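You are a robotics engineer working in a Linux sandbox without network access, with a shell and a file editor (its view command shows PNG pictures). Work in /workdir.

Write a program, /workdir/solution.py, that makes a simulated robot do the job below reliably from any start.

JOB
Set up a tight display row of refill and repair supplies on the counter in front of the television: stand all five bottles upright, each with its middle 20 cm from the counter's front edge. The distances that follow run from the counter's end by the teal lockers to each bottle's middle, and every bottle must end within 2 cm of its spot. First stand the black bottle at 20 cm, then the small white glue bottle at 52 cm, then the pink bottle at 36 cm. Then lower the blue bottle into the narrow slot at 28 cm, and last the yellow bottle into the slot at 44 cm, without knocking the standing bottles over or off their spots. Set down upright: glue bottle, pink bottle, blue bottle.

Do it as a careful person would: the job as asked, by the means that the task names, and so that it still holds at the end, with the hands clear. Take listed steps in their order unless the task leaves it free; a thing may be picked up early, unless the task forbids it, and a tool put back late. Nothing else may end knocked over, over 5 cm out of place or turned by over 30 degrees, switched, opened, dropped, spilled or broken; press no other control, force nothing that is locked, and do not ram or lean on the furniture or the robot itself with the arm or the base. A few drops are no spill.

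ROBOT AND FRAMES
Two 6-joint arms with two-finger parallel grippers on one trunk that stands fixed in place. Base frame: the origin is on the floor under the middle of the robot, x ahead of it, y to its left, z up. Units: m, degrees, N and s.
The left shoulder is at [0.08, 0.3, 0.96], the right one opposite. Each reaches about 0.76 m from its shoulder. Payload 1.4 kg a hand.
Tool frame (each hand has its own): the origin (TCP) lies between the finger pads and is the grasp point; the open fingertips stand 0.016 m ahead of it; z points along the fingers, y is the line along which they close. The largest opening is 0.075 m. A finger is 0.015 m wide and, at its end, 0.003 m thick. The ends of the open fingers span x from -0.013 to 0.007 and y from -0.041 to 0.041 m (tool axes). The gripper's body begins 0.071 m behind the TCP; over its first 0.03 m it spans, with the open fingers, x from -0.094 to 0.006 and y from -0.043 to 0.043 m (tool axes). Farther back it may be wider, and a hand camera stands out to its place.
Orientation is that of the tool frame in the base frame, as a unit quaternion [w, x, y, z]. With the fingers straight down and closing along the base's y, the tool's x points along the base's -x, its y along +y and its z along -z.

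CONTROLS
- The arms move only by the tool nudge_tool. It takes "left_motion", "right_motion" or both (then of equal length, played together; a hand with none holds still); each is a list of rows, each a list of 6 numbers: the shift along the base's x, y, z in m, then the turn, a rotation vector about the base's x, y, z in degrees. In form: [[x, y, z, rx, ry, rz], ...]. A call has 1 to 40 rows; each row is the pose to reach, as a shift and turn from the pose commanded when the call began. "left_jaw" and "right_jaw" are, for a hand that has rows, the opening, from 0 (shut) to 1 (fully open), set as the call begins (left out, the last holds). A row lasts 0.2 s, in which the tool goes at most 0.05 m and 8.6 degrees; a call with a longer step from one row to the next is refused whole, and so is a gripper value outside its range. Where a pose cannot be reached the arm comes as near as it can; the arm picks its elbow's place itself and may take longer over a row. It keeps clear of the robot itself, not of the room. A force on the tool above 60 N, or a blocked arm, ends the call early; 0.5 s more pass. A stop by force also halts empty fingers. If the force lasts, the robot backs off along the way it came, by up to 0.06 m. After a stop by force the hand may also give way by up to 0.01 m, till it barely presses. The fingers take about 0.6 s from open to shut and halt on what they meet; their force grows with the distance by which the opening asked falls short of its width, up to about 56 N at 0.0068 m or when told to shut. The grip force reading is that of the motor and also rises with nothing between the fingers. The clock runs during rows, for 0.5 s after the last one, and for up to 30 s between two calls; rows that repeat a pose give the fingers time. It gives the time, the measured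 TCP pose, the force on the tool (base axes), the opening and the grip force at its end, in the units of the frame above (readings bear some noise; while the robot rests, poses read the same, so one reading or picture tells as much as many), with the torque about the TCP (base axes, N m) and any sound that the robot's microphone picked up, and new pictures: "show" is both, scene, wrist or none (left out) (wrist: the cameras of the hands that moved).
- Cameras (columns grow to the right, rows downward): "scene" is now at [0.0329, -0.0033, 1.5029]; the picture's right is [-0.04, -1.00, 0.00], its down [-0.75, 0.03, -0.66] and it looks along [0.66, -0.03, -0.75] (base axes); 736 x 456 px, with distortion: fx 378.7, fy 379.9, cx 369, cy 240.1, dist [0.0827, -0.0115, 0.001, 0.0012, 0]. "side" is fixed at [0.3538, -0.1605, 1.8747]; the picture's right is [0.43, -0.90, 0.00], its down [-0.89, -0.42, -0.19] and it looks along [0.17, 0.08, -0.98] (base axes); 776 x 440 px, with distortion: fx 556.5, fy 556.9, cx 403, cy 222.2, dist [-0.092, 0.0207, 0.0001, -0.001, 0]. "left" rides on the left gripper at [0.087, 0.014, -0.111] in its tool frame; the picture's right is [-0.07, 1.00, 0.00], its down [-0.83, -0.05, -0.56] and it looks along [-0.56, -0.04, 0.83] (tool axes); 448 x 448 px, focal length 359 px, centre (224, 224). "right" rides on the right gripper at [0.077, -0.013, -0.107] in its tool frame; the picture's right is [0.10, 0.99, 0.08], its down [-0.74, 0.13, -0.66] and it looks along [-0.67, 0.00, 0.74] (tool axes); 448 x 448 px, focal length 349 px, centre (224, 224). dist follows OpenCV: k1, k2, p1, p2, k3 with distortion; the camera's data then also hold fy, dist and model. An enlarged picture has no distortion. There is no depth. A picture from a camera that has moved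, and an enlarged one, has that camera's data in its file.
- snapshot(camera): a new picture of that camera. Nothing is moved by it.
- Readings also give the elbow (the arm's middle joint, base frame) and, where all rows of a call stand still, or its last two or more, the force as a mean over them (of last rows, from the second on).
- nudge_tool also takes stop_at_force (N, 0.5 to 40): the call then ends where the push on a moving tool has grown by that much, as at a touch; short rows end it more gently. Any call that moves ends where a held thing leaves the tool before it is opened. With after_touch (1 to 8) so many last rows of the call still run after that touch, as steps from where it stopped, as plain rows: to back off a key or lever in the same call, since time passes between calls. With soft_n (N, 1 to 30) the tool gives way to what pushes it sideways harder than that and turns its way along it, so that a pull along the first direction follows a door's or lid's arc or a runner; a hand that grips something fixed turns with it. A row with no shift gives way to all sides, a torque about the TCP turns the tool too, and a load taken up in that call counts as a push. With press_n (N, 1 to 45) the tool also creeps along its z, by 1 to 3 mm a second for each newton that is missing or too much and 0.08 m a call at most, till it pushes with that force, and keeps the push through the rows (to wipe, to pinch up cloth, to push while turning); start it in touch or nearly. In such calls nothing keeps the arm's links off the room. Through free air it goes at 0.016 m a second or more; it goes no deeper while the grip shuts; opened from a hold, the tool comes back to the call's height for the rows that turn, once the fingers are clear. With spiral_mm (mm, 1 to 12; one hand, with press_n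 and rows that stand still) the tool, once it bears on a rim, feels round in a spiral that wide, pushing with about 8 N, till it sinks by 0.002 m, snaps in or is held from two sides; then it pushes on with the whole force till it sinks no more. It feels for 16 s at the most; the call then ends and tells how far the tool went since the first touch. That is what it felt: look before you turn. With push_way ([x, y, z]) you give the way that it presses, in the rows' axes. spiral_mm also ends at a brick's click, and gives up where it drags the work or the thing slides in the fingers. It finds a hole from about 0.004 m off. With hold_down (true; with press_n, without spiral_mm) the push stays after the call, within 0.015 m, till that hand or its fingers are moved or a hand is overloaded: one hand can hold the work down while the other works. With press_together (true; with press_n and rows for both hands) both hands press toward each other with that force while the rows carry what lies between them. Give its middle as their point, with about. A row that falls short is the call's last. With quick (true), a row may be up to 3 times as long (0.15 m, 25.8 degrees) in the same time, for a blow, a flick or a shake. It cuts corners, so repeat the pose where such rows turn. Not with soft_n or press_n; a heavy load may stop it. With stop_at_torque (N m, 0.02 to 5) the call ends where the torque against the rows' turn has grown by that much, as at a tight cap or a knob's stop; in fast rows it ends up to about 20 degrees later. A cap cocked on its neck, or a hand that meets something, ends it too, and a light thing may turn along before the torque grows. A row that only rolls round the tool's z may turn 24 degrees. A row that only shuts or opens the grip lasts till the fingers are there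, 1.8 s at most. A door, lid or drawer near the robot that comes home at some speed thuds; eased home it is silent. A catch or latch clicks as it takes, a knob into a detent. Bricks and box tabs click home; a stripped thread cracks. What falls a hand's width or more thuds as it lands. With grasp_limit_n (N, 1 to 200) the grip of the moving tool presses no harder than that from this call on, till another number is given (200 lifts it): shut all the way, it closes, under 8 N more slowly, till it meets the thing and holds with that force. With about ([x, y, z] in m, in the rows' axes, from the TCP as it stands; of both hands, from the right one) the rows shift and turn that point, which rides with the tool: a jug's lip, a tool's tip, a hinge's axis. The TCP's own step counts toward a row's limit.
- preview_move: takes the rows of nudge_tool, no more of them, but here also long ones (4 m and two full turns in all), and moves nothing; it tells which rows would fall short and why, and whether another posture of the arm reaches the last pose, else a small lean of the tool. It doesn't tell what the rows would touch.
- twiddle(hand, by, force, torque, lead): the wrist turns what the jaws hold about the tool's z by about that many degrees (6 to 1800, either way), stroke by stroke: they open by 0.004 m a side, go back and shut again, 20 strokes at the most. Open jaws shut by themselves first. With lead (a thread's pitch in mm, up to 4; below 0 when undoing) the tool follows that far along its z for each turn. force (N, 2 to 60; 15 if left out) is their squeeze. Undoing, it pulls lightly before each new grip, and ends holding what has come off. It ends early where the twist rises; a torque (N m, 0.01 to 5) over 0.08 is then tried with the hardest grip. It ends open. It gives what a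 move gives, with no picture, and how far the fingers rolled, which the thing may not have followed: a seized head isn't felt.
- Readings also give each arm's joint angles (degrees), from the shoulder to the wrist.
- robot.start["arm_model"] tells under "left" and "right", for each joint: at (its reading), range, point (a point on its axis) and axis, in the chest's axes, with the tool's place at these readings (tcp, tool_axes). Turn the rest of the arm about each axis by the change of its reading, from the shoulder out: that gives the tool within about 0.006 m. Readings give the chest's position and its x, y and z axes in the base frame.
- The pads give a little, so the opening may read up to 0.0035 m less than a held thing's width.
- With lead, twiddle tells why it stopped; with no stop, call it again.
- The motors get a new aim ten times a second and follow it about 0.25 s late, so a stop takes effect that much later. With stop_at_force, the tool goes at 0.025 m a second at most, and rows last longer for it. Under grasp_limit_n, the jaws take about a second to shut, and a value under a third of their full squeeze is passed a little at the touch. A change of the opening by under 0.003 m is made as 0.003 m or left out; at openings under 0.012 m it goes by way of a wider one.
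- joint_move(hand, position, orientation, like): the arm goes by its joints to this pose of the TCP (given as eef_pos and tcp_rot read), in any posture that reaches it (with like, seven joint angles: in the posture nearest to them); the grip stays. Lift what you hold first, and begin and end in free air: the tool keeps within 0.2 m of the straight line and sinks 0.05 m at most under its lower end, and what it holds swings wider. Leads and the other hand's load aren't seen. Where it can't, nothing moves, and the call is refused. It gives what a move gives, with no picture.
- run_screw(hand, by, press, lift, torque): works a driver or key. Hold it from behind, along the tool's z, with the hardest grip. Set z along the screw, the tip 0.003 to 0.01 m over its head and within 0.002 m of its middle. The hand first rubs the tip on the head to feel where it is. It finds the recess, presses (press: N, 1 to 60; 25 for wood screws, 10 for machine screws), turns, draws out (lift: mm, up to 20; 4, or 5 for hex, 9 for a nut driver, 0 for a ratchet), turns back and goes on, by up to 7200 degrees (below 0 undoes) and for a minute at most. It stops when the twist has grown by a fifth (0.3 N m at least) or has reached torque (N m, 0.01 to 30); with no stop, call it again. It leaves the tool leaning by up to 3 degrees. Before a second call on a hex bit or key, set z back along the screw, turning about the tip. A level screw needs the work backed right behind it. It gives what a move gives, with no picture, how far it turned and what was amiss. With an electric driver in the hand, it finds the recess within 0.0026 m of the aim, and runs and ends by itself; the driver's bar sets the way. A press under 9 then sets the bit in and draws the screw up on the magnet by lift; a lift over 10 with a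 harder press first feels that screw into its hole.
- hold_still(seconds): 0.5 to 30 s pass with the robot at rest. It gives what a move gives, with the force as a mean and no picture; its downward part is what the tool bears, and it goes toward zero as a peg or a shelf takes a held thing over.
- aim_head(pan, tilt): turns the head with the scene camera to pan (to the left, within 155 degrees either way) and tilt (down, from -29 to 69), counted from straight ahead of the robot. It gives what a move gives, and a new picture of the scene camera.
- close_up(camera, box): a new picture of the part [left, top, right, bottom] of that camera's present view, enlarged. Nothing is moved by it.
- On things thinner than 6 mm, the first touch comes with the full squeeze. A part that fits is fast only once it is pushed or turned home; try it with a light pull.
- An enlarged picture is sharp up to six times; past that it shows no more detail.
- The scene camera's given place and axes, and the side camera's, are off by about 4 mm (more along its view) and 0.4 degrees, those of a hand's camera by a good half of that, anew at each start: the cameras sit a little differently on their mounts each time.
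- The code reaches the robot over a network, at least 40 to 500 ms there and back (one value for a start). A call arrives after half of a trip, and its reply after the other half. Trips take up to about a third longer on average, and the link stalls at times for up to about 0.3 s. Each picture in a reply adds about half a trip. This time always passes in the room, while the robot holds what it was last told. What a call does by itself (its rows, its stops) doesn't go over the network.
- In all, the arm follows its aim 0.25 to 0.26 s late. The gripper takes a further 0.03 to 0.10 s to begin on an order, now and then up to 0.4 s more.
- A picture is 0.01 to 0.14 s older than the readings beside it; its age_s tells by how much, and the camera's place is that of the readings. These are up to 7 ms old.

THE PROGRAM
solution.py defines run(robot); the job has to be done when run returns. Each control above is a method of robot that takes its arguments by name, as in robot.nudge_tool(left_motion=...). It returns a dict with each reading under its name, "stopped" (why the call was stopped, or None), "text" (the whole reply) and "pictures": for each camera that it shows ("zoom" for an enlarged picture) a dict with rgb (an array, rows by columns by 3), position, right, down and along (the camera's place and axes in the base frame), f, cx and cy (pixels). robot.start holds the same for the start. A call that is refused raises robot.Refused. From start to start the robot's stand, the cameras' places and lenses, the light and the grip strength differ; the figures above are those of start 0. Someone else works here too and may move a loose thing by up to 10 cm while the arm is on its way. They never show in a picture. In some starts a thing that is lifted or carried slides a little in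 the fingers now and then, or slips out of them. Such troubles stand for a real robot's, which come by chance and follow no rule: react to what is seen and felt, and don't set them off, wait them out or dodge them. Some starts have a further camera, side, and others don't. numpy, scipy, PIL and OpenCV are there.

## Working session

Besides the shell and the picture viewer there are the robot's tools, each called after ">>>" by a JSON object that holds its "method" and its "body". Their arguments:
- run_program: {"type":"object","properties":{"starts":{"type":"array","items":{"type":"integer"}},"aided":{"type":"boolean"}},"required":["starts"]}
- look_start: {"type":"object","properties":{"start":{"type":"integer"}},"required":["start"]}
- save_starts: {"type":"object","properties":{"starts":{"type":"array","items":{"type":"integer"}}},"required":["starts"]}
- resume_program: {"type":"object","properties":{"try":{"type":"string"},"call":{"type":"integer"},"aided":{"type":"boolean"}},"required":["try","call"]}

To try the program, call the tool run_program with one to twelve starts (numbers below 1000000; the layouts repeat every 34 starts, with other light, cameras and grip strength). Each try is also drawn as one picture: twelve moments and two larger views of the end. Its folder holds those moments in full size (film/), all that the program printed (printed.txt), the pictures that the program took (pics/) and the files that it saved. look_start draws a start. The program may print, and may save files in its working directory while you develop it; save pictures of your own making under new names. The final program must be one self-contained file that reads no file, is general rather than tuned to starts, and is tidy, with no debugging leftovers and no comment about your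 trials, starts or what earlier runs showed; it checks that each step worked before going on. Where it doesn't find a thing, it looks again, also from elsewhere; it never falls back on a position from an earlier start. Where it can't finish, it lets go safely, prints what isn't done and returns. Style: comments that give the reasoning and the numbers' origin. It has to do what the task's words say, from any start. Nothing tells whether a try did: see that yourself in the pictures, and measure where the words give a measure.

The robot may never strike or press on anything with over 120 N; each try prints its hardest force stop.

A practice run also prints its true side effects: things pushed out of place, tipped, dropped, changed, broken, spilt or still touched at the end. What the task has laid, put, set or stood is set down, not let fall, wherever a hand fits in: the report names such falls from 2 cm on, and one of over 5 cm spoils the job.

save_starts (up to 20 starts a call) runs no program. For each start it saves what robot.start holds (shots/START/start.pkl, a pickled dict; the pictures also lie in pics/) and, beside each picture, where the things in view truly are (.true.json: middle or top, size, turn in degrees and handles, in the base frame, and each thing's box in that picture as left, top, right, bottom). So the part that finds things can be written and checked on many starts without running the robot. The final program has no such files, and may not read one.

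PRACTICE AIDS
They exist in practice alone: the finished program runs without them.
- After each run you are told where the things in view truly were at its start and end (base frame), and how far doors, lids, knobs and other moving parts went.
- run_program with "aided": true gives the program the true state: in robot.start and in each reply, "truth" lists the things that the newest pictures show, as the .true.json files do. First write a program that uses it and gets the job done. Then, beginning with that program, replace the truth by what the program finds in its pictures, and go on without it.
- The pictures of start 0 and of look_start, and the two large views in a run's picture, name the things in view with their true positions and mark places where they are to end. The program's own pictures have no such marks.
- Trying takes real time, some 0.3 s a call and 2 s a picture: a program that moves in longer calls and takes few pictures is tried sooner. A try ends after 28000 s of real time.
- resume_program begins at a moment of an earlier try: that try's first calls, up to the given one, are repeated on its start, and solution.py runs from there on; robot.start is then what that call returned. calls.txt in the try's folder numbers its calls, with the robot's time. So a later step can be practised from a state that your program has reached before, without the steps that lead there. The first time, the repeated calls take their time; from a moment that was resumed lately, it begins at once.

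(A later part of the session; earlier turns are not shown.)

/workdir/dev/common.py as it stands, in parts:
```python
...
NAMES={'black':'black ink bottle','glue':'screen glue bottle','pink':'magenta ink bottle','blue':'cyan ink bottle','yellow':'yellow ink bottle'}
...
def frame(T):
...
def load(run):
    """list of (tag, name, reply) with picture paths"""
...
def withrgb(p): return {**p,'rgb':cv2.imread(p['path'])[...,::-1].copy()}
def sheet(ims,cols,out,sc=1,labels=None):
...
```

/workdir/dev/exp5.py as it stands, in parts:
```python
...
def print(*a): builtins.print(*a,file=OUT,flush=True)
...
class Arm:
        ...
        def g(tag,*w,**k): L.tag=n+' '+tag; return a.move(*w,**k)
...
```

View /workdir/dev/b.png

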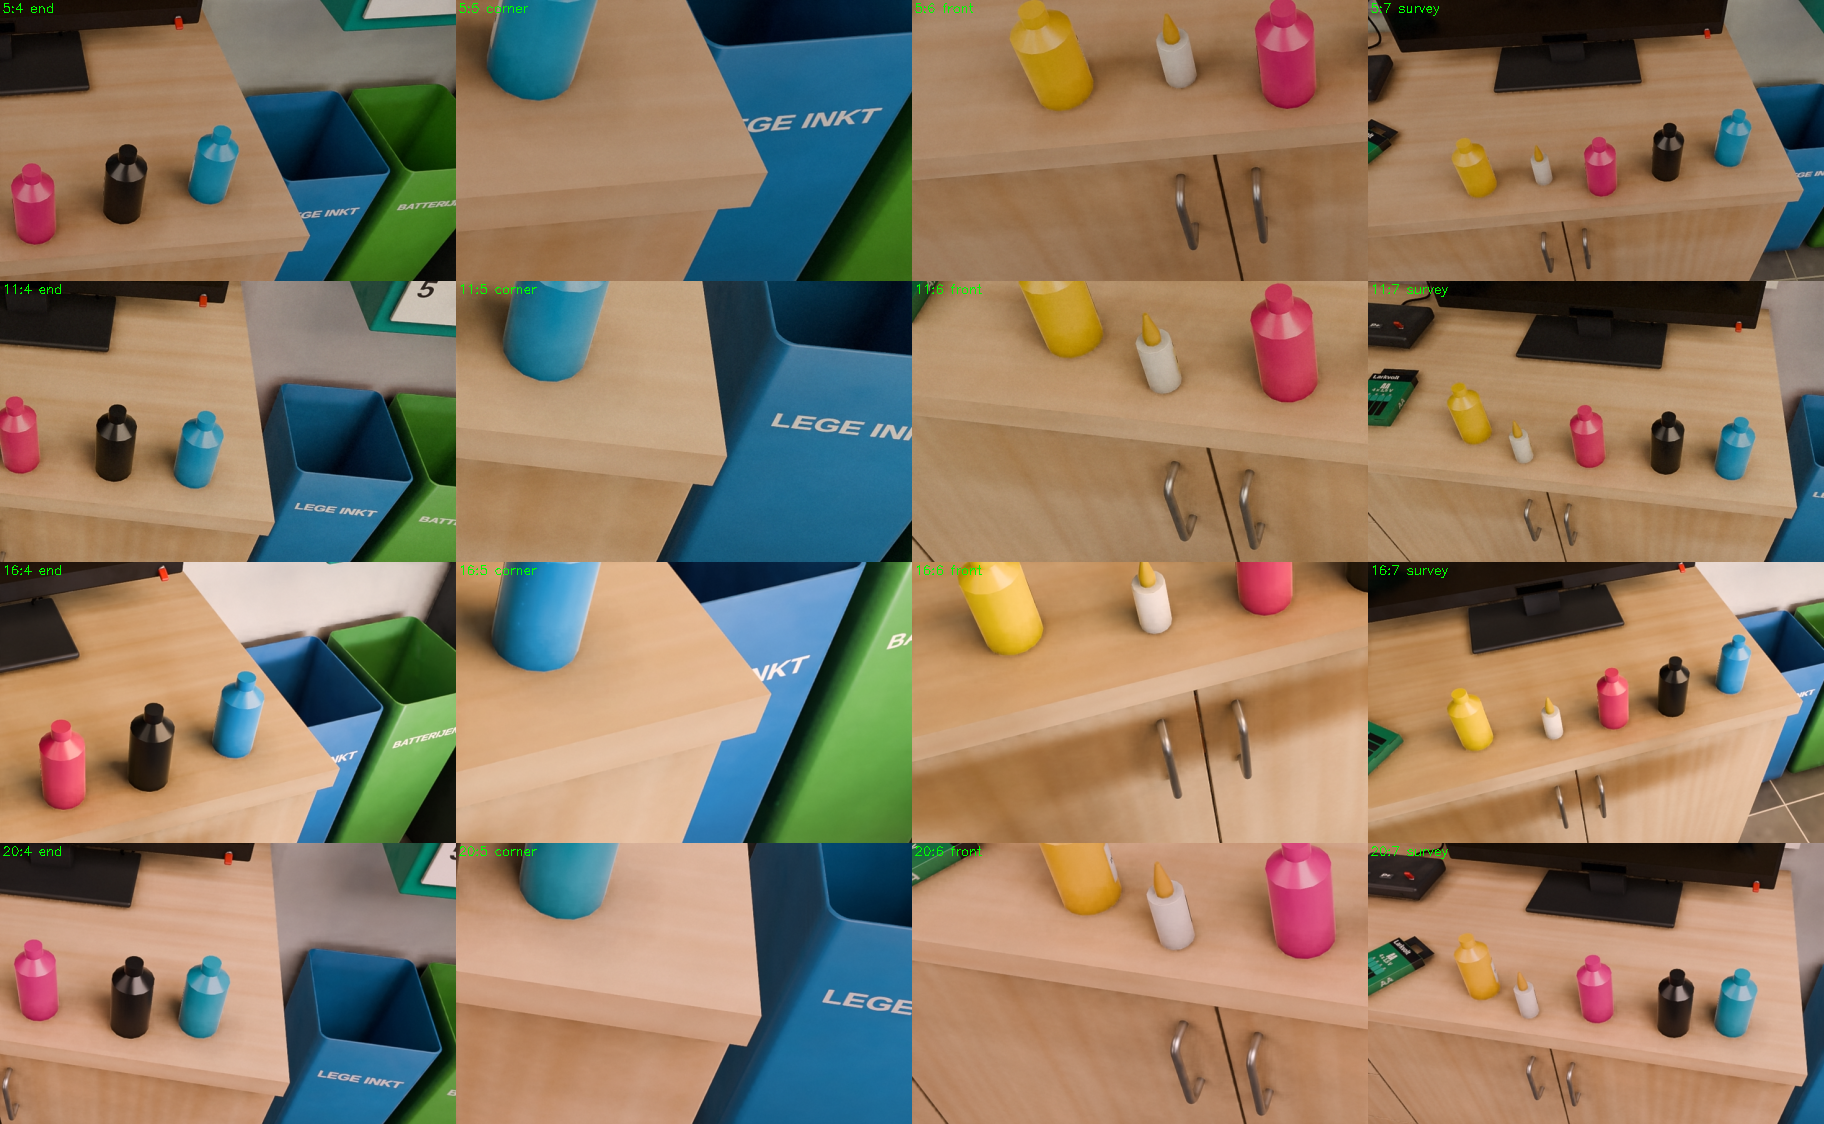

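View /workdir/dev/a.png

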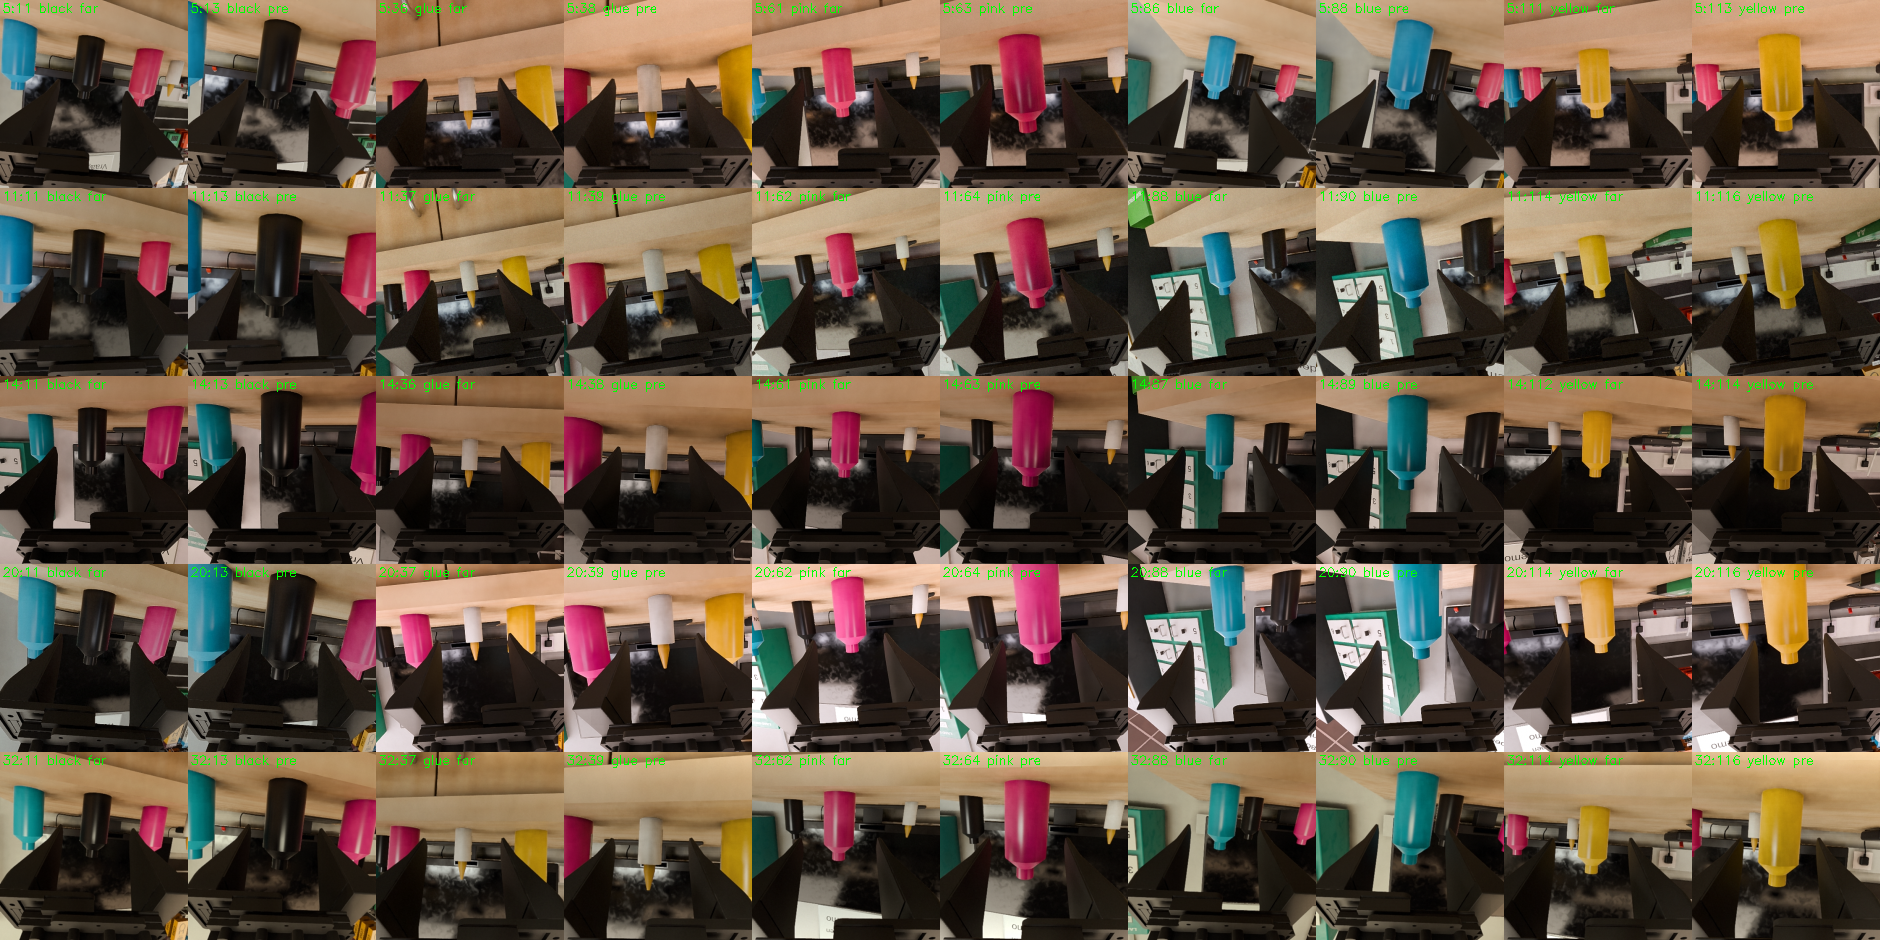

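```bash
cd /workdir/dev; cat > col.py <<'E'
from common import *
import matplotlib; matplotlib.use('Agg'); import matplotlib.pyplot as plt
E
python col.py; cat > col.py <<'E'
from common import *
def proj(p,P):
    d=np.array(P)-p['position']; z=d@p['along']
    return np.stack([p['cx']+p['f']*(d@p['right'])/z,p['cy']+p['f']*(d@p['down'])/z],-1)
def hsv(c): 
    h=cv2.cvtColor(np.float32([[c]])/255,cv2.COLOR_RGB2HSV)[0,0]; return f'{h[0]:3.0f} {h[1]:.2f} {h[2]:.2f}'
for run in sorted(glob.glob('../runs/00[78]*')):
    log=load(run); T={}
    for tag,name,r in log[:8]:
        for t in r.get('truth',[]): T[t['name']]=t
    c,u,v,z=frame(T)
    p=withrgb(next(r for tag,n,r in log if tag=='survey')['pictures']['zoom'])
    def at(p,P,k=3):
        x,y=proj(p,P).astype(int); return np.median(p['rgb'][max(0,y-k):y+k,max(0,x-k):x+k].reshape(-1,3),0)
    s=run.split('start')[1].rjust(3)+' wood '+hsv(at(p,[*(c+u*.4+v*.25),z],30))
    for n,N in NAMES.items(): s+=' | '+n+' '+hsv(at(p,np.array(T[N]['centre'])-[0,0,.02]))
    print(s)
print({k:v for k,v in log[3][2]['pictures']['scene'].items()})
print({k:v for k,v in log[4][2]['pictures']['zoom'].items()})
print({k:v for k,v in log[0][2]['pictures']['left'].items()})
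print(T['demo counter top']); print([k for k in log[3][2]])
print(log[0][2]['arm_model']['left'])
E
python col.py
```

```text
  0 wood  30 0.35 0.80 | black  27 0.39 0.09 | glue  34 0.12 0.78 | pink 346 0.66 0.79 | blue 192 0.74 0.64 | yellow  43 0.71 0.79
  2 wood  34 0.44 0.60 | black  20 0.43 0.05 | glue  33 0.14 0.67 | pink 341 0.93 0.67 | blue 198 1.00 0.65 | yellow  47 1.00 0.69
  3 wood  22 0.18 0.60 | black   0 0.18 0.04 | glue 232 0.09 0.66 | pink 326 0.89 0.62 | blue 195 1.00 0.53 | yellow  44 0.87 0.67
  4 wood  44 0.32 0.55 | black  60 0.20 0.04 | glue 139 0.08 0.67 | pink 333 0.92 0.59 | blue 195 0.99 0.59 | yellow  53 1.00 0.63
  7 wood  29 0.42 0.72 | black   0 0.16 0.07 | glue  30 0.04 0.76 | pink 333 0.66 0.82 | blue 188 0.97 0.64 | yellow  41 0.60 0.83
  9 wood  35 0.40 0.70 | black  27 0.53 0.07 | glue  41 0.18 0.73 | pink 341 0.80 0.69 | blue 186 0.91 0.50 | yellow  45 0.92 0.75
 11 wood  30 0.40 0.72 | black  30 0.48 0.11 | glue  33 0.15 0.76 | pink 348 0.70 0.77 | blue 194 0.82 0.65 | yellow  43 0.75 0.78
 12 wood  34 0.50 0.56 | black  36 0.50 0.04 | glue  36 0.14 0.56 | pink 343 0.89 0.54 | blue 196 0.96 0.48 | yellow  47 1.00 0.56
 13 wood  29 0.37 0.55 | black  17 0.37 0.04 | glue 357 0.07 0.65 | pink 333 0.93 0.62 | blue 194 0.99 0.54 | yellow  44 0.98 0.68
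 14 wood  33 0.47 0.60 | black  40 0.40 0.06 | glue  34 0.15 0.71 | pink 338 0.84 0.70 | blue 189 0.95 0.49 | yellow  44 0.96 0.75
 16 wood  30 0.50 0.78 | black  23 0.55 0.13 | glue  20 0.14 0.87 | pink 348 0.73 0.83 | blue 200 0.83 0.70 | yellow  44 0.72 0.92
 18 wood  27 0.44 0.69 | black  27 0.43 0.08 | glue  21 0.16 0.78 | pink 338 0.77 0.78 | blue 186 0.92 0.55 | yellow  37 0.74 0.82
 20 wood  22 0.35 0.81 | black  12 0.38 0.10 | glue   9 0.13 0.81 | pink 338 0.70 0.82 | blue 190 0.84 0.56 | yellow  35 0.66 0.87
 21 wood  30 0.46 0.62 | black  15 0.29 0.05 | glue  26 0.14 0.67 | pink 330 0.92 0.66 | blue 184 0.96 0.54 | yellow  42 0.95 0.73
 32 wood  27 0.45 0.59 | black  25 0.43 0.05 | glue   9 0.11 0.71 | pink 339 0.75 0.69 | blue 193 0.89 0.54 | yellow  43 0.89 0.73
 41 wood  39 0.47 0.69 | black  30 0.27 0.06 | glue  49 0.11 0.78 | pink 341 0.78 0.77 | blue 193 0.97 0.61 | yellow  49 0.93 0.80
  5 wood  29 0.42 0.65 | black  25 0.54 0.09 | glue  29 0.12 0.69 | pink 339 0.82 0.66 | blue 193 0.90 0.55 | yellow  45 0.93 0.71
  6 wood  36 0.31 0.68 | black  60 0.13 0.07 | glue 157 0.04 0.76 | pink 338 0.73 0.79 | blue 195 1.00 0.71 | yellow  49 0.77 0.78
{'position': array([ 0.0344, -0.0054,  1.5055]), 'right': array([-0.0676, -0.9977,  0.    ]), 'down': array([-0.7281,  0.0494, -0.6837]), 'along': array([ 0.6821, -0.0462, -0.7298]), 'f': 350.1, 'cx': 347.9, 'cy': 229.5, 'fy': 349.7, 'dist': array([ 0.1   , -0.0189,  0.0002,  0.0008,  0.    ]), 'model': 'radial', 'age_s': 0.033, 'path': '../runs/008_start6/pics/004_scene.png'}
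{'position': array([ 0.0344, -0.0054,  1.5055]), 'right': array([-0.0676, -0.9977,  0.    ]), 'down': array([-0.7281,  0.0494, -0.6837]), 'along': array([ 0.6821, -0.0462, -0.7298]), 'f': 963.9, 'cx': 119.8, 'cy': 290.8, 'age_s': 0.021, 'path': '../runs/008_start6/pics/005_zoom.png'}
{'position': array([0.3101, 0.3115, 1.0013]), 'right': array([ 0.1126,  0.9933, -0.0258]), 'down': array([ 0.7421, -0.0668,  0.667 ]), 'along': array([ 0.6608, -0.0942, -0.7447]), 'f': 290.9, 'cx': 224.0, 'cy': 224.0, 'age_s': 0.037, 'path': '../runs/008_start6/pics/000_left.png'}
{'name': 'demo counter top', 'top': [0.733, 0.814, 0.887], 'size': [2.26, 0.54], 'yaw': -87.0}
['stopped', 'text', 'clock', 'left_eef_pos', 'left_tcp_rot', 'left_force', 'left_ft_torque', 'left_grip_width', 'left_finger_force', 'left_joint angles', 'left_elbow', 'right_eef_pos', 'right_tcp_rot', 'right_force', 'right_ft_torque', 'right_grip_width', 'right_finger_force', 'right_joint angles', 'right_elbow', 'chest position', 'chest axes', 'head pan, tilt', 'truth', 'pictures']
{'at': [-0.25, 26.4, 0.0, 92.79, 61.46, 89.59, -0.31], 'range': [[-148.0, 173.0], [-88.0, 118.0], [0.0, 0.0], [2.0, 175.0], [-88.0, 88.0], [2.0, 178.0], [-118.0, 118.0]], 'point': [[0.06, 0.3, -0.0409], [0.08, 0.3001, 0.0], [0.08, 0.3001, 0.0], [0.1974, 0.3006, 0.2365], [0.4405, 0.3017, 0.1694], [0.4792, 0.3019, 0.0949], [0.4393, 0.3014, 0.0601]], 'axis': [[0.0, 0.0, -1.0], [-0.0044, 1.0, 0.0], [0.0, 0.0, 0.0], [-0.0044, 1.0, 0.0], [-0.0044, 1.0, 0.0], [0.9999, 0.0044, -0.0113], [0.0113, 0.0071, 0.9999]], 'slides': [False, False, False, False, False, False, False], 'tcp': [0.3938, 0.3005, -0.0704], 'tool_axes': [[-0.9999, 0.0009, 0.0113], [0.0008, 1.0, -0.0071], [-0.0113, -0.0071, -0.9999]]}Traceback (most recent call last):
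  File "/workdir/dev/col.py", line 2, in <module>
    import matplotlib; matplotlib.use('Agg'); import matplotlib.pyplot as plt
    ^^^^^^^^^^^^^^^^^
ModuleNotFoundError: No module named 'matplotlib'
```

```bash
cd /workdir/dev; cat > vis.py <<'E'
import cv2
import numpy as np
from scipy.spatial.transform import Rotation as Rot

UP = np.array([0.0, 0.0, 1.0])
WOOD = np.array([0.70, 0.56, 0.42])


def ramp(x, zero, one):
    return np.clip((x - zero) / (one - zero), 0, 1)


class View:
    def __init__(self, picture):
        self.eye = np.array(picture["position"], float)
        self.axes = np.array([picture[k] for k in ("right", "down", "along")], float)
        self.focal = np.array([picture["f"], picture.get("fy", picture["f"])])
        self.centre = np.array([picture["cx"], picture["cy"]])
        self.dist = picture.get("dist", np.zeros(5))
        rgb = cv2.GaussianBlur(np.float32(picture["rgb"]) / 255, (0, 0), 0.8)
        self.size = np.array(rgb.shape[1::-1])
        pixels = np.dstack(np.meshgrid(*map(np.arange, self.size)))
        hue, sat, val = cv2.split(cv2.cvtColor(rgb, cv2.COLOR_RGB2HSV))
        woody = (self.rays(pixels)[..., 2] < 0.05) & (hue > 8) & (hue < 60) & (sat > 0.08) & (sat < 0.7) & (val > 0.2)
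        if woody.sum() > 500:
            rgb = rgb * np.float32(WOOD / np.median(rgb[woody], axis=0))
        self.rgb = rgb
        self.hue, self.sat, self.val = cv2.split(cv2.cvtColor(rgb, cv2.COLOR_RGB2HSV))

    def rays(self, pixels):
        return (pixels - self.centre) / self.focal @ self.axes[:2] + self.axes[2]

    def project(self, points):
        local = (points - self.eye) @ self.axes.T
        flat = local[..., :2] / np.maximum(local[..., 2:], 1e-3)
        r2 = np.minimum((flat ** 2).sum(-1, keepdims=True), 2.0)
        return flat * (1 + self.dist[0] * r2 + self.dist[1] * r2 ** 2) * self.focal + self.centre

    def sample(self, image, pixels):
        return cv2.remap(image, np.float32(pixels), None, cv2.INTER_LINEAR, borderValue=(np.nan,) * 4)

    def likeness(self, colour):
        def near(hue, full, none):
            return ramp(np.abs((self.hue - hue + 180) % 360 - 180), none, full)
        sat, val = self.sat, self.val
        lit = ramp(val, 0.08, 0.18)
        if colour == "black":
            return ramp(val, 0.42, 0.22)
        if colour == "white":
            return ramp(sat, 0.33, 0.22) * ramp(val, 0.3, 0.5)
        if colour == "pink":
            return near(338, 20, 32) * ramp(sat, 0.3, 0.5) * lit
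        if colour == "blue":
            return near(195, 16, 28) * ramp(sat, 0.25, 0.45) * lit
        if colour == "yellow":
            return near(47, 8, 15) * ramp(sat, 0.45, 0.62) * lit
        return near(30, 8, 16) * ramp(sat, 0.2, 0.32) * ramp(sat, 0.8, 0.65) * ramp(val, 0.25, 0.4)
E
cat > t1.py <<'E'
import sys,re
from common import *
from vis import *
pat,cols,sc=sys.argv[1],int(sys.argv[2]),float(sys.argv[3]);ims=[];lab=[]
C={'black':(0,0,1),'white':(1,1,1),'pink':(1,0,1),'blue':(0,1,1),'yellow':(1,1,0),'wood':(.35,.2,0)}
for run in sys.argv[4:]:
    for i,(tag,name,r) in enumerate(load(run)):
        if re.search(pat,f'{i} {tag}'):
            for p in r['pictures'].values():
                V=View(withrgb(p)); im=sum(V.likeness(k)[...,None]*np.array(c) for k,c in C.items())
                ims.append(np.uint8(np.clip(im,0,1)*255));lab.append(f"{run.split('_start')[-1]}:{i} {tag}")
sheet(ims,cols,'/workdir/dev/a.png',sc,lab)
E
python t1.py '^7 ' 5 0.5 ../runs/00[78]*; cp a.png b.png; python t1.py '(glue|yellow|black) pre' 12 0.35 ../runs/00[78]*
```

```text
(no output)
```

View /workdir/dev/b.png

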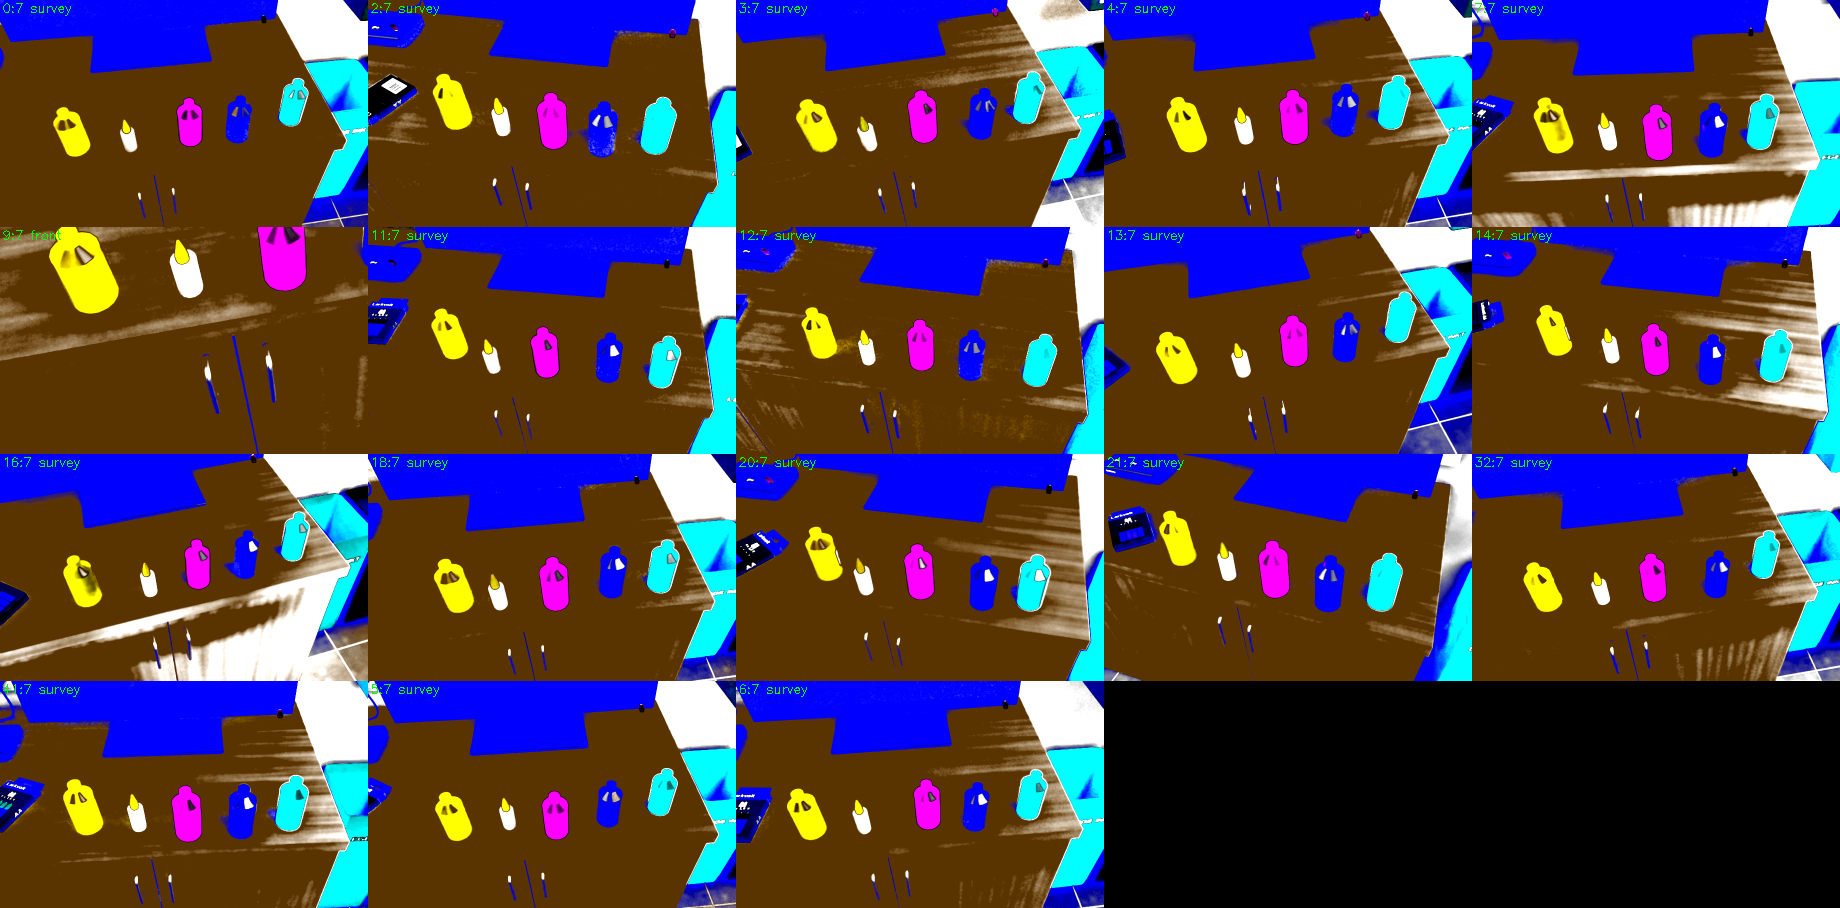

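View /workdir/dev/a.png

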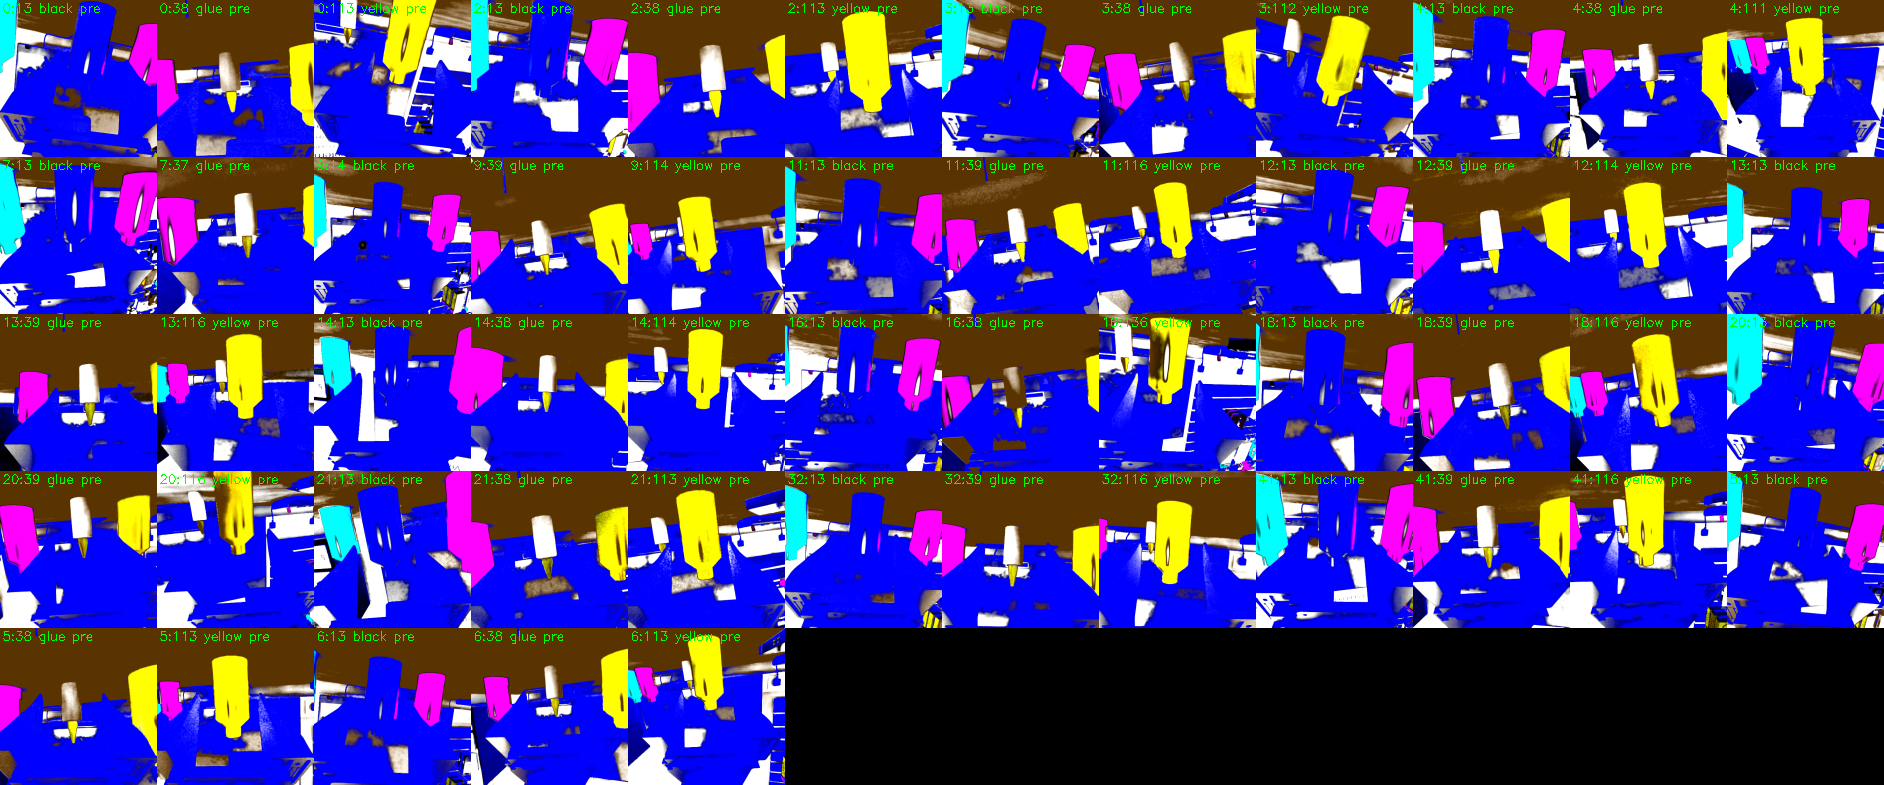

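```bash
cd /workdir/dev; cat > vis.py <<'E'
import cv2
import numpy as np
from scipy.spatial.transform import Rotation as Rot

UP = np.array([0.0, 0.0, 1.0])
WOOD = np.array([0.70, 0.56, 0.42])
INK = [[(0.226, 0.0), (0.226, 0.73), (0.10, 0.87)], [(0.095, 0.87), (0.095, 1.0)]]
GLUE = [[(0.16, 0.0), (0.16, 0.66)], [(0.085, 0.66), (0.085, 0.76), (0.025, 1.0)]]


def ramp(x, zero, one):
    return np.clip((x - zero) / (one - zero), 0, 1)


def unit(v):
    return v / np.linalg.norm(v, axis=-1, keepdims=True)


def grid(*ranges):
    return np.stack(np.meshgrid(*ranges, indexing="ij"), -1).reshape(-1, len(ranges))


class View:
    def __init__(self, picture):
        self.eye = np.array(picture["position"], float)
        self.axes = np.array([picture[k] for k in ("right", "down", "along")], float)
        self.focal = np.array([picture["f"], picture.get("fy", picture["f"])])
        self.centre = np.array([picture["cx"], picture["cy"]])
        self.dist = picture.get("dist", np.zeros(5))
        rgb = cv2.GaussianBlur(np.float32(picture["rgb"]) / 255, (0, 0), 0.8)
        self.size = np.array(rgb.shape[1::-1])
        pixels = np.dstack(np.meshgrid(*map(np.arange, self.size)))
        hue, sat, val = cv2.split(cv2.cvtColor(rgb, cv2.COLOR_RGB2HSV))
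        woody = (self.rays(pixels)[..., 2] < 0.05) & (hue > 8) & (hue < 60) & (sat > 0.08) & (sat < 0.7) & (val > 0.2)
        if woody.sum() > 500:
            rgb = rgb * np.float32(WOOD / np.median(rgb[woody], axis=0))
        self.rgb = rgb
        hue, sat, val = cv2.split(cv2.cvtColor(rgb, cv2.COLOR_RGB2HSV))

        def tint(middle, full, none, pale, rich):
            off = np.abs((hue - middle + 180) % 360 - 180)
            return ramp(off, none, full) * ramp(sat, pale, rich) * ramp(val, 0.1, 0.3)
        self.likeness = {
            "black": ramp(val, 0.6, 0.08),
            "white": ramp(sat, 0.52, 0.18) * ramp(val, 0.3, 0.55),
            "pink": tint(338, 20, 36, 0.25, 0.5),
            "blue": tint(195, 16, 30, 0.2, 0.45),
            "yellow": tint(46, 8, 20, 0.35, 0.65) * ramp(val, 0.25, 0.45),
            "wood": tint(30, 10, 20, 0.14, 0.28),
        }

    def rays(self, pixels):
        return (pixels - self.centre) / self.focal @ self.axes[:2] + self.axes[2]

    def project(self, points):
        local = (points - self.eye) @ self.axes.T
        flat = local[..., :2] / np.maximum(local[..., 2:], 1e-3)
        r2 = np.minimum((flat ** 2).sum(-1, keepdims=True), 2.0)
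        return flat * (1 + self.dist[0] * r2 + self.dist[1] * r2 ** 2) * self.focal + self.centre

    def sample(self, image, points):
        return cv2.remap(image, np.float32(self.project(points) - 0.5), None, cv2.INTER_LINEAR, borderValue=(np.nan,) * 4)


class Bottle:
    def __init__(self, name):
        self.name = name
        self.parts, self.colours, self.height = (GLUE, ("white", "yellow"), 0.096) if name == "glue" else (INK, (name, name), 0.122)
        self.foot = None

    def outline(self, eye, spacing):
        """per part: points (from the middle) and normals"""
        turn = np.linspace(0, 2 * np.pi, 64, endpoint=False)
        ahead = unit(-eye)
        side = unit(np.cross(ahead, UP))

        def flat(points):
            rays = points - eye
            return np.float32(rays @ np.array([side, np.cross(ahead, side)]).T / (rays @ ahead)[:, None] * np.linalg.norm(eye))
        loops = []
        for part in self.parts:
            rims = np.vstack([np.c_[r * np.cos(turn), r * np.sin(turn), np.full(64, z - 0.5)] for r, z in part]) * self.height
            hull = cv2.convexHull(flat(rims) * 1000, returnPoints=False)[:, 0]
            loops.append(rims[np.r_[hull, hull[0]]])
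        result = []
        for loop, other in zip(loops, loops[::-1]):
            run = np.r_[0, np.cumsum(np.linalg.norm(np.diff(flat(loop), axis=0), axis=1))]
            at = np.arange(spacing / 2, run[-1], spacing)
            points = np.stack([np.interp(at, run, c) for c in loop.T], 1)
            normals = unit(np.cross(np.diff(loop, axis=0)[np.searchsorted(run, at) - 1], points - eye))
            normals *= np.sign(((points - loop.mean(0)) * normals).sum(1))[:, None]
            border = flat(other)
            free = np.array([cv2.pointPolygonTest(border, tuple(p), False) < 0 for p in flat(points)])
            if self.name == "glue" and loop is loops[1]:
                free[:] = free | (eye[2] > 0.05)
            result.append((points[free], normals[free]))
        return result

    def match(self, view, middles, blur):
        """score for each candidate"""
        eyes = view.eye - middles
        typical = np.array([np.median(np.hypot(eyes[:, 0], eyes[:, 1])), 0, np.median(eyes[:, 2])])
        facing = Rot.from_euler("z", np.arctan2(eyes[:, 1], eyes[:, 0])[:, None]).as_matrix().transpose(0, 2, 1)
        scores = []
        for colour, (points, normals) in zip(self.colours, self.outline(typical, self.height / 20)):
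            inner, outer = (view.sample(view.likeness[colour], middles[:, None] + (points + d * normals) @ facing) for d in (-blur, blur))
            scores.append(np.nan_to_num(0.3 * inner + 0.7 * ramp(inner - outer, 0, 0.5), nan=0.3))
        return np.hstack(scores).mean(1)

    def fit(self, view, middle, may_pitch):
        lean = Rot.identity()
        for span in (0.006, 0.004, 0.003, 0.002, 0.002):
            parts = self.outline(lean.inv().apply(view.eye - middle), 0.002)
            steps = np.arange(-span - 0.002, span + 0.00201, 0.00025)
            rows, offsets, weights = [], [], []
            for colour, (points, normals) in zip(self.colours, parts):
                points, normals = lean.apply(points), lean.apply(normals)
                across = middle + points[:, None] + steps[:, None] * normals[:, None]
                like, rgb = view.sample(view.likeness[colour], across), np.sqrt(view.sample(view.rgb, across))
                drop = np.nan_to_num(ramp(like[:, :-16] - like[:, 16:], 0.02, 0.25))
                edge = np.nan_to_num(np.linalg.norm(rgb[:, 6:-10] - rgb[:, 10:-6], axis=2)) * drop
                best = edge.argmax(1)
                rows.append(np.c_[normals, np.cross(points, normals)])
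                offsets.append(steps[8 + best])
                weights.append(ramp(edge.max(1), 0.01, 0.05) * (best > 0) * (best < edge.shape[1] - 1))
            rows, offsets, weights = np.vstack(rows), np.hstack(offsets), np.hstack(weights)
            ahead = unit(middle - view.eye)
            stiff = np.zeros((6, 6))
            stiff[:3, :3] = 1e-3 * np.eye(3)
            stiff[3:, 3:] = 0.0005 * np.eye(3) + (0 if may_pitch else 10) * (np.eye(3) - np.outer(ahead, ahead))
            so_far, step = np.r_[0, 0, 0, lean.as_rotvec()], np.zeros(6)
            for _ in range(8):
                w = weights / (1 + ((offsets - rows @ step) / (span / 4)) ** 2)
                step = np.linalg.solve(rows.T @ (rows * w[:, None]) + stiff, rows.T @ (w * offsets) - stiff @ so_far)
            middle, lean = middle + step[:3], Rot.from_rotvec(step[3:]) * lean
        support = np.mean((weights > 0.2) & (np.abs(offsets - rows @ step) < 0.001))
        return middle, lean, support
E
cat > t2.py <<'E'
import sys,re,time
from common import *
from vis import *
def draw(im,V,b,m,lean,col=(0,255,0)):
    for pts,_ in b.outline(lean.inv().apply(V.eye-m),0.004):
        for x,y in V.project(m+lean.apply(pts)): 
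            if 0<=x<im.shape[1] and 0<=y<im.shape[0]: im[int(y),int(x)]=col
if __name__=='__main__':
  ims=[]
  for run in sys.argv[1:]:
    log=load(run); T={}
    for tag,name,r in log[:9]:
        for t in r.get('truth',[]): T[t['name']]=t
    c,u,v,z=frame(T)
    p=withrgb(next(r for tag,n,r in log if tag=='survey')['pictures']['zoom']); V=View(p); s=run.split('start')[1].rjust(3); t0=time.time()
    for n,N in NAMES.items():
        b=Bottle(n); g=grid(np.arange(0,.76,.004),np.arange(0,.3,.004))
        M=np.c_[c+g@np.array([u,v]),np.full(len(g),z+b.height/2)]
        sc=b.match(V,M,0.004); k=sc.argmax(); sec=sc[np.linalg.norm(M-M[k],axis=1)>.06].max()
        m,lean,sup=b.fit(V,M[k],False); draw(p['rgb'],V,b,m,lean)
        foot=m-UP*b.height/2; f=(z-V.eye[2])/(foot[2]-V.eye[2]); foot=V.eye+f*(foot-V.eye)
        e=(foot-T[N]['centre'])[:2]*1000
        s+=f" |{n[:3]} {sc[k]:.2f}/{sec:.2f} s{sup:.2f} {e[0]:5.1f} {e[1]:5.1f} H{b.height*f/T[N]['size'][2]:.3f} {np.degrees(lean.magnitude()):.1f}"
    print(s); ims.append(p['rgb'][130:340,60:700])
  print(time.time()-t0)
  sheet(ims[:4],2,'a.png',1.5)
E
python t2.py ../runs/00[78]*
```

```text
  0 |bla 0.89/0.43 s0.83   1.9   1.0 H0.989 0.4 |glu 0.88/0.33 s0.73   1.1   1.1 H0.999 0.7 |pin 0.96/0.34 s0.82   2.9   0.5 H1.008 0.5 |blu 0.85/0.35 s0.78   2.1   1.5 H0.984 0.4 |yel 0.99/0.35 s0.77   3.4   0.8 H0.992 0.2
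  2 |bla 0.78/0.35 s0.79   5.9   4.4 H1.009 0.1 |glu 0.95/0.32 s0.68   4.6   8.0 H0.993 0.2 |pin 0.84/0.40 s0.83   5.5   7.0 H1.022 0.0 |blu 0.87/0.40 s0.77   8.1   2.9 H1.016 0.2 |yel 0.71/0.37 s0.84   4.5   9.3 H1.000 0.7
  3 |bla 0.91/0.31 s0.84   6.4   0.3 H0.997 0.2 |glu 0.94/0.36 s0.64   4.2   0.3 H0.984 0.2 |pin 0.95/0.33 s0.87   5.6  -0.7 H1.012 0.2 |blu 0.99/0.47 s0.90   6.4  -0.7 H1.000 0.8 |yel 0.91/0.37 s0.86   5.3   0.1 H1.000 0.5
  4 |bla 0.94/0.40 s0.89   8.0   0.6 H1.001 0.5 |glu 0.97/0.34 s0.61   7.6   1.0 H0.985 0.2 |pin 0.88/0.35 s0.92   8.4   0.9 H1.011 0.2 |blu 0.98/0.41 s0.78   7.8   1.2 H0.994 0.7 |yel 0.79/0.41 s0.74   9.2   2.3 H0.993 0.2
  7 |bla 0.91/0.32 s0.86  -1.1   3.3 H0.994 0.3 |glu 0.97/0.36 s0.79  -1.3   2.4 H0.980 0.0 |pin 0.90/0.29 s0.84  -1.1   2.9 H1.012 0.2 |blu 0.98/0.35 s0.91  -1.7   3.7 H1.002 0.1 |yel 0.85/0.40 s0.75   0.3   2.1 H1.003 0.0
  9 |bla 0.89/0.33 s0.86   5.3   0.2 H0.999 0.5 |glu 0.93/0.33 s0.71   6.1   0.8 H0.988 0.1 |pin 0.99/0.28 s0.81   6.4  -0.1 H1.017 0.2 |blu 0.81/0.46 s0.75   5.6   0.3 H0.998 0.5 |yel 1.00/0.33 s0.79   7.0   1.1 H1.007 0.1
 11 |bla 0.92/0.31 s0.87   0.4   8.3 H0.991 0.1 |glu 0.95/0.36 s0.84  -1.9   6.2 H0.979 0.0 |pin 0.99/0.31 s0.84  -0.8   7.6 H1.004 0.6 |blu 0.99/0.34 s0.89   1.4   8.8 H0.993 0.3 |yel 1.00/0.38 s0.81  -2.4   6.9 H0.984 0.2
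 12 |bla 0.96/0.33 s0.86   0.4   1.2 H1.006 0.4 |glu 0.99/0.32 s0.80   2.5   2.1 H0.988 0.7 |pin 1.00/0.33 s0.81   2.3   1.2 H1.008 0.7 |blu 1.00/0.34 s0.85  -0.6   0.4 H1.005 0.9 |yel 1.00/0.39 s0.80   4.6   3.0 H1.002 0.4
 13 |bla 0.95/0.38 s0.84  11.5  -2.9 H0.992 0.2 |glu 0.96/0.37 s0.62   8.6  -2.0 H0.992 1.6 |pin 1.00/0.29 s0.78  11.1  -2.7 H1.008 0.5 |blu 1.00/0.47 s0.70  13.4  -5.1 H0.985 1.2 |yel 1.00/0.37 s0.78   8.4  -1.9 H0.993 0.9
 14 |bla 0.86/0.33 s0.83   0.5  -7.0 H0.993 0.5 |glu 0.98/0.41 s0.62   0.4  -7.8 H0.986 0.4 |pin 1.00/0.32 s0.77   0.7  -6.5 H1.007 0.0 |blu 0.99/0.34 s0.76   0.7  -7.6 H1.004 0.0 |yel 0.99/0.39 s0.74   0.6  -7.8 H0.988 0.6
 16 |bla 0.90/0.33 s0.84   9.0  -7.4 H0.998 0.2 |glu 0.95/0.36 s0.72   8.6  -5.8 H0.987 1.3 |pin 0.99/0.35 s0.78   9.5  -7.3 H1.023 0.4 |blu 0.91/0.52 s0.88   8.5 -10.6 H1.014 0.3 |yel 0.96/0.34 s0.76  10.0  -4.9 H1.011 0.6
 18 |bla 0.93/0.35 s0.87 -10.2   0.3 H0.984 0.4 |glu 0.94/0.37 s0.82 -10.7  -3.7 H0.979 0.1 |pin 0.96/0.26 s0.91 -10.0  -2.1 H1.000 0.2 |blu 0.98/0.39 s0.83  -9.6   1.7 H0.984 1.0 |yel 0.85/0.39 s0.90  -9.9  -4.5 H0.989 0.3
 20 |bla 0.89/0.31 s0.86   1.1  -4.8 H1.012 0.4 |glu 0.96/0.36 s0.86   1.6  -0.4 H1.011 0.1 |pin 0.90/0.34 s0.86   1.9  -2.4 H1.029 0.5 |blu 0.98/0.33 s0.82   1.3  -7.3 H1.014 0.1 |yel 0.90/0.41 s0.80   4.5   2.0 H1.018 0.3
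 21 |bla 0.83/0.38 s0.87   6.7   2.6 H1.002 0.2 |glu 0.97/0.34 s0.81   6.7   6.4 H0.990 0.0 |pin 0.80/0.32 s0.78   7.0   4.6 H1.015 0.6 |blu 0.83/0.33 s0.79   6.7   2.1 H0.996 1.0 |yel 0.79/0.51 s0.66   8.9   8.7 H0.998 0.1
 32 |bla 0.86/0.33 s0.88   5.3   4.4 H0.998 0.0 |glu 0.98/0.35 s0.69   2.5   7.3 H0.993 1.0 |pin 0.99/0.33 s0.80   4.4   6.0 H1.014 0.1 |blu 0.91/0.40 s0.70   7.0   4.0 H1.008 0.7 |yel 1.00/0.37 s0.78   3.4   9.0 H1.001 0.2
 41 |bla 0.87/0.33 s0.87  -2.7   0.5 H1.004 0.5 |glu 0.96/0.36 s0.68  -3.9   0.9 H0.979 0.7 |pin 0.89/0.27 s0.86  -3.3   1.0 H1.022 0.2 |blu 0.91/0.35 s0.85  -3.0   0.1 H1.014 0.3 |yel 0.75/0.37 s0.83  -3.1   0.6 H1.008 0.3
  5 |bla 0.91/0.32 s0.87  -6.8  -3.3 H0.979 0.0 |glu 0.94/0.31 s0.73  -7.0  -6.8 H0.983 0.1 |pin 1.00/0.30 s0.79  -6.2  -5.1 H0.996 0.1 |blu 0.96/0.35 s0.78  -7.2  -2.8 H0.974 0.9 |yel 1.00/0.34 s0.85  -4.9  -6.8 H0.985 0.4
  6 |bla 0.92/0.36 s0.87  -0.1   4.4 H0.991 0.2 |glu 0.97/0.35 s0.70   0.6   4.2 H0.989 0.4 |pin 1.00/0.31 s0.84   0.1   4.2 H1.007 0.1 |blu 0.99/0.38 s0.80  -0.7   4.1 H0.988 0.0 |yel 1.00/0.36 s0.82   1.4   3.6 H0.997 0.4
0.7375025749206543
```

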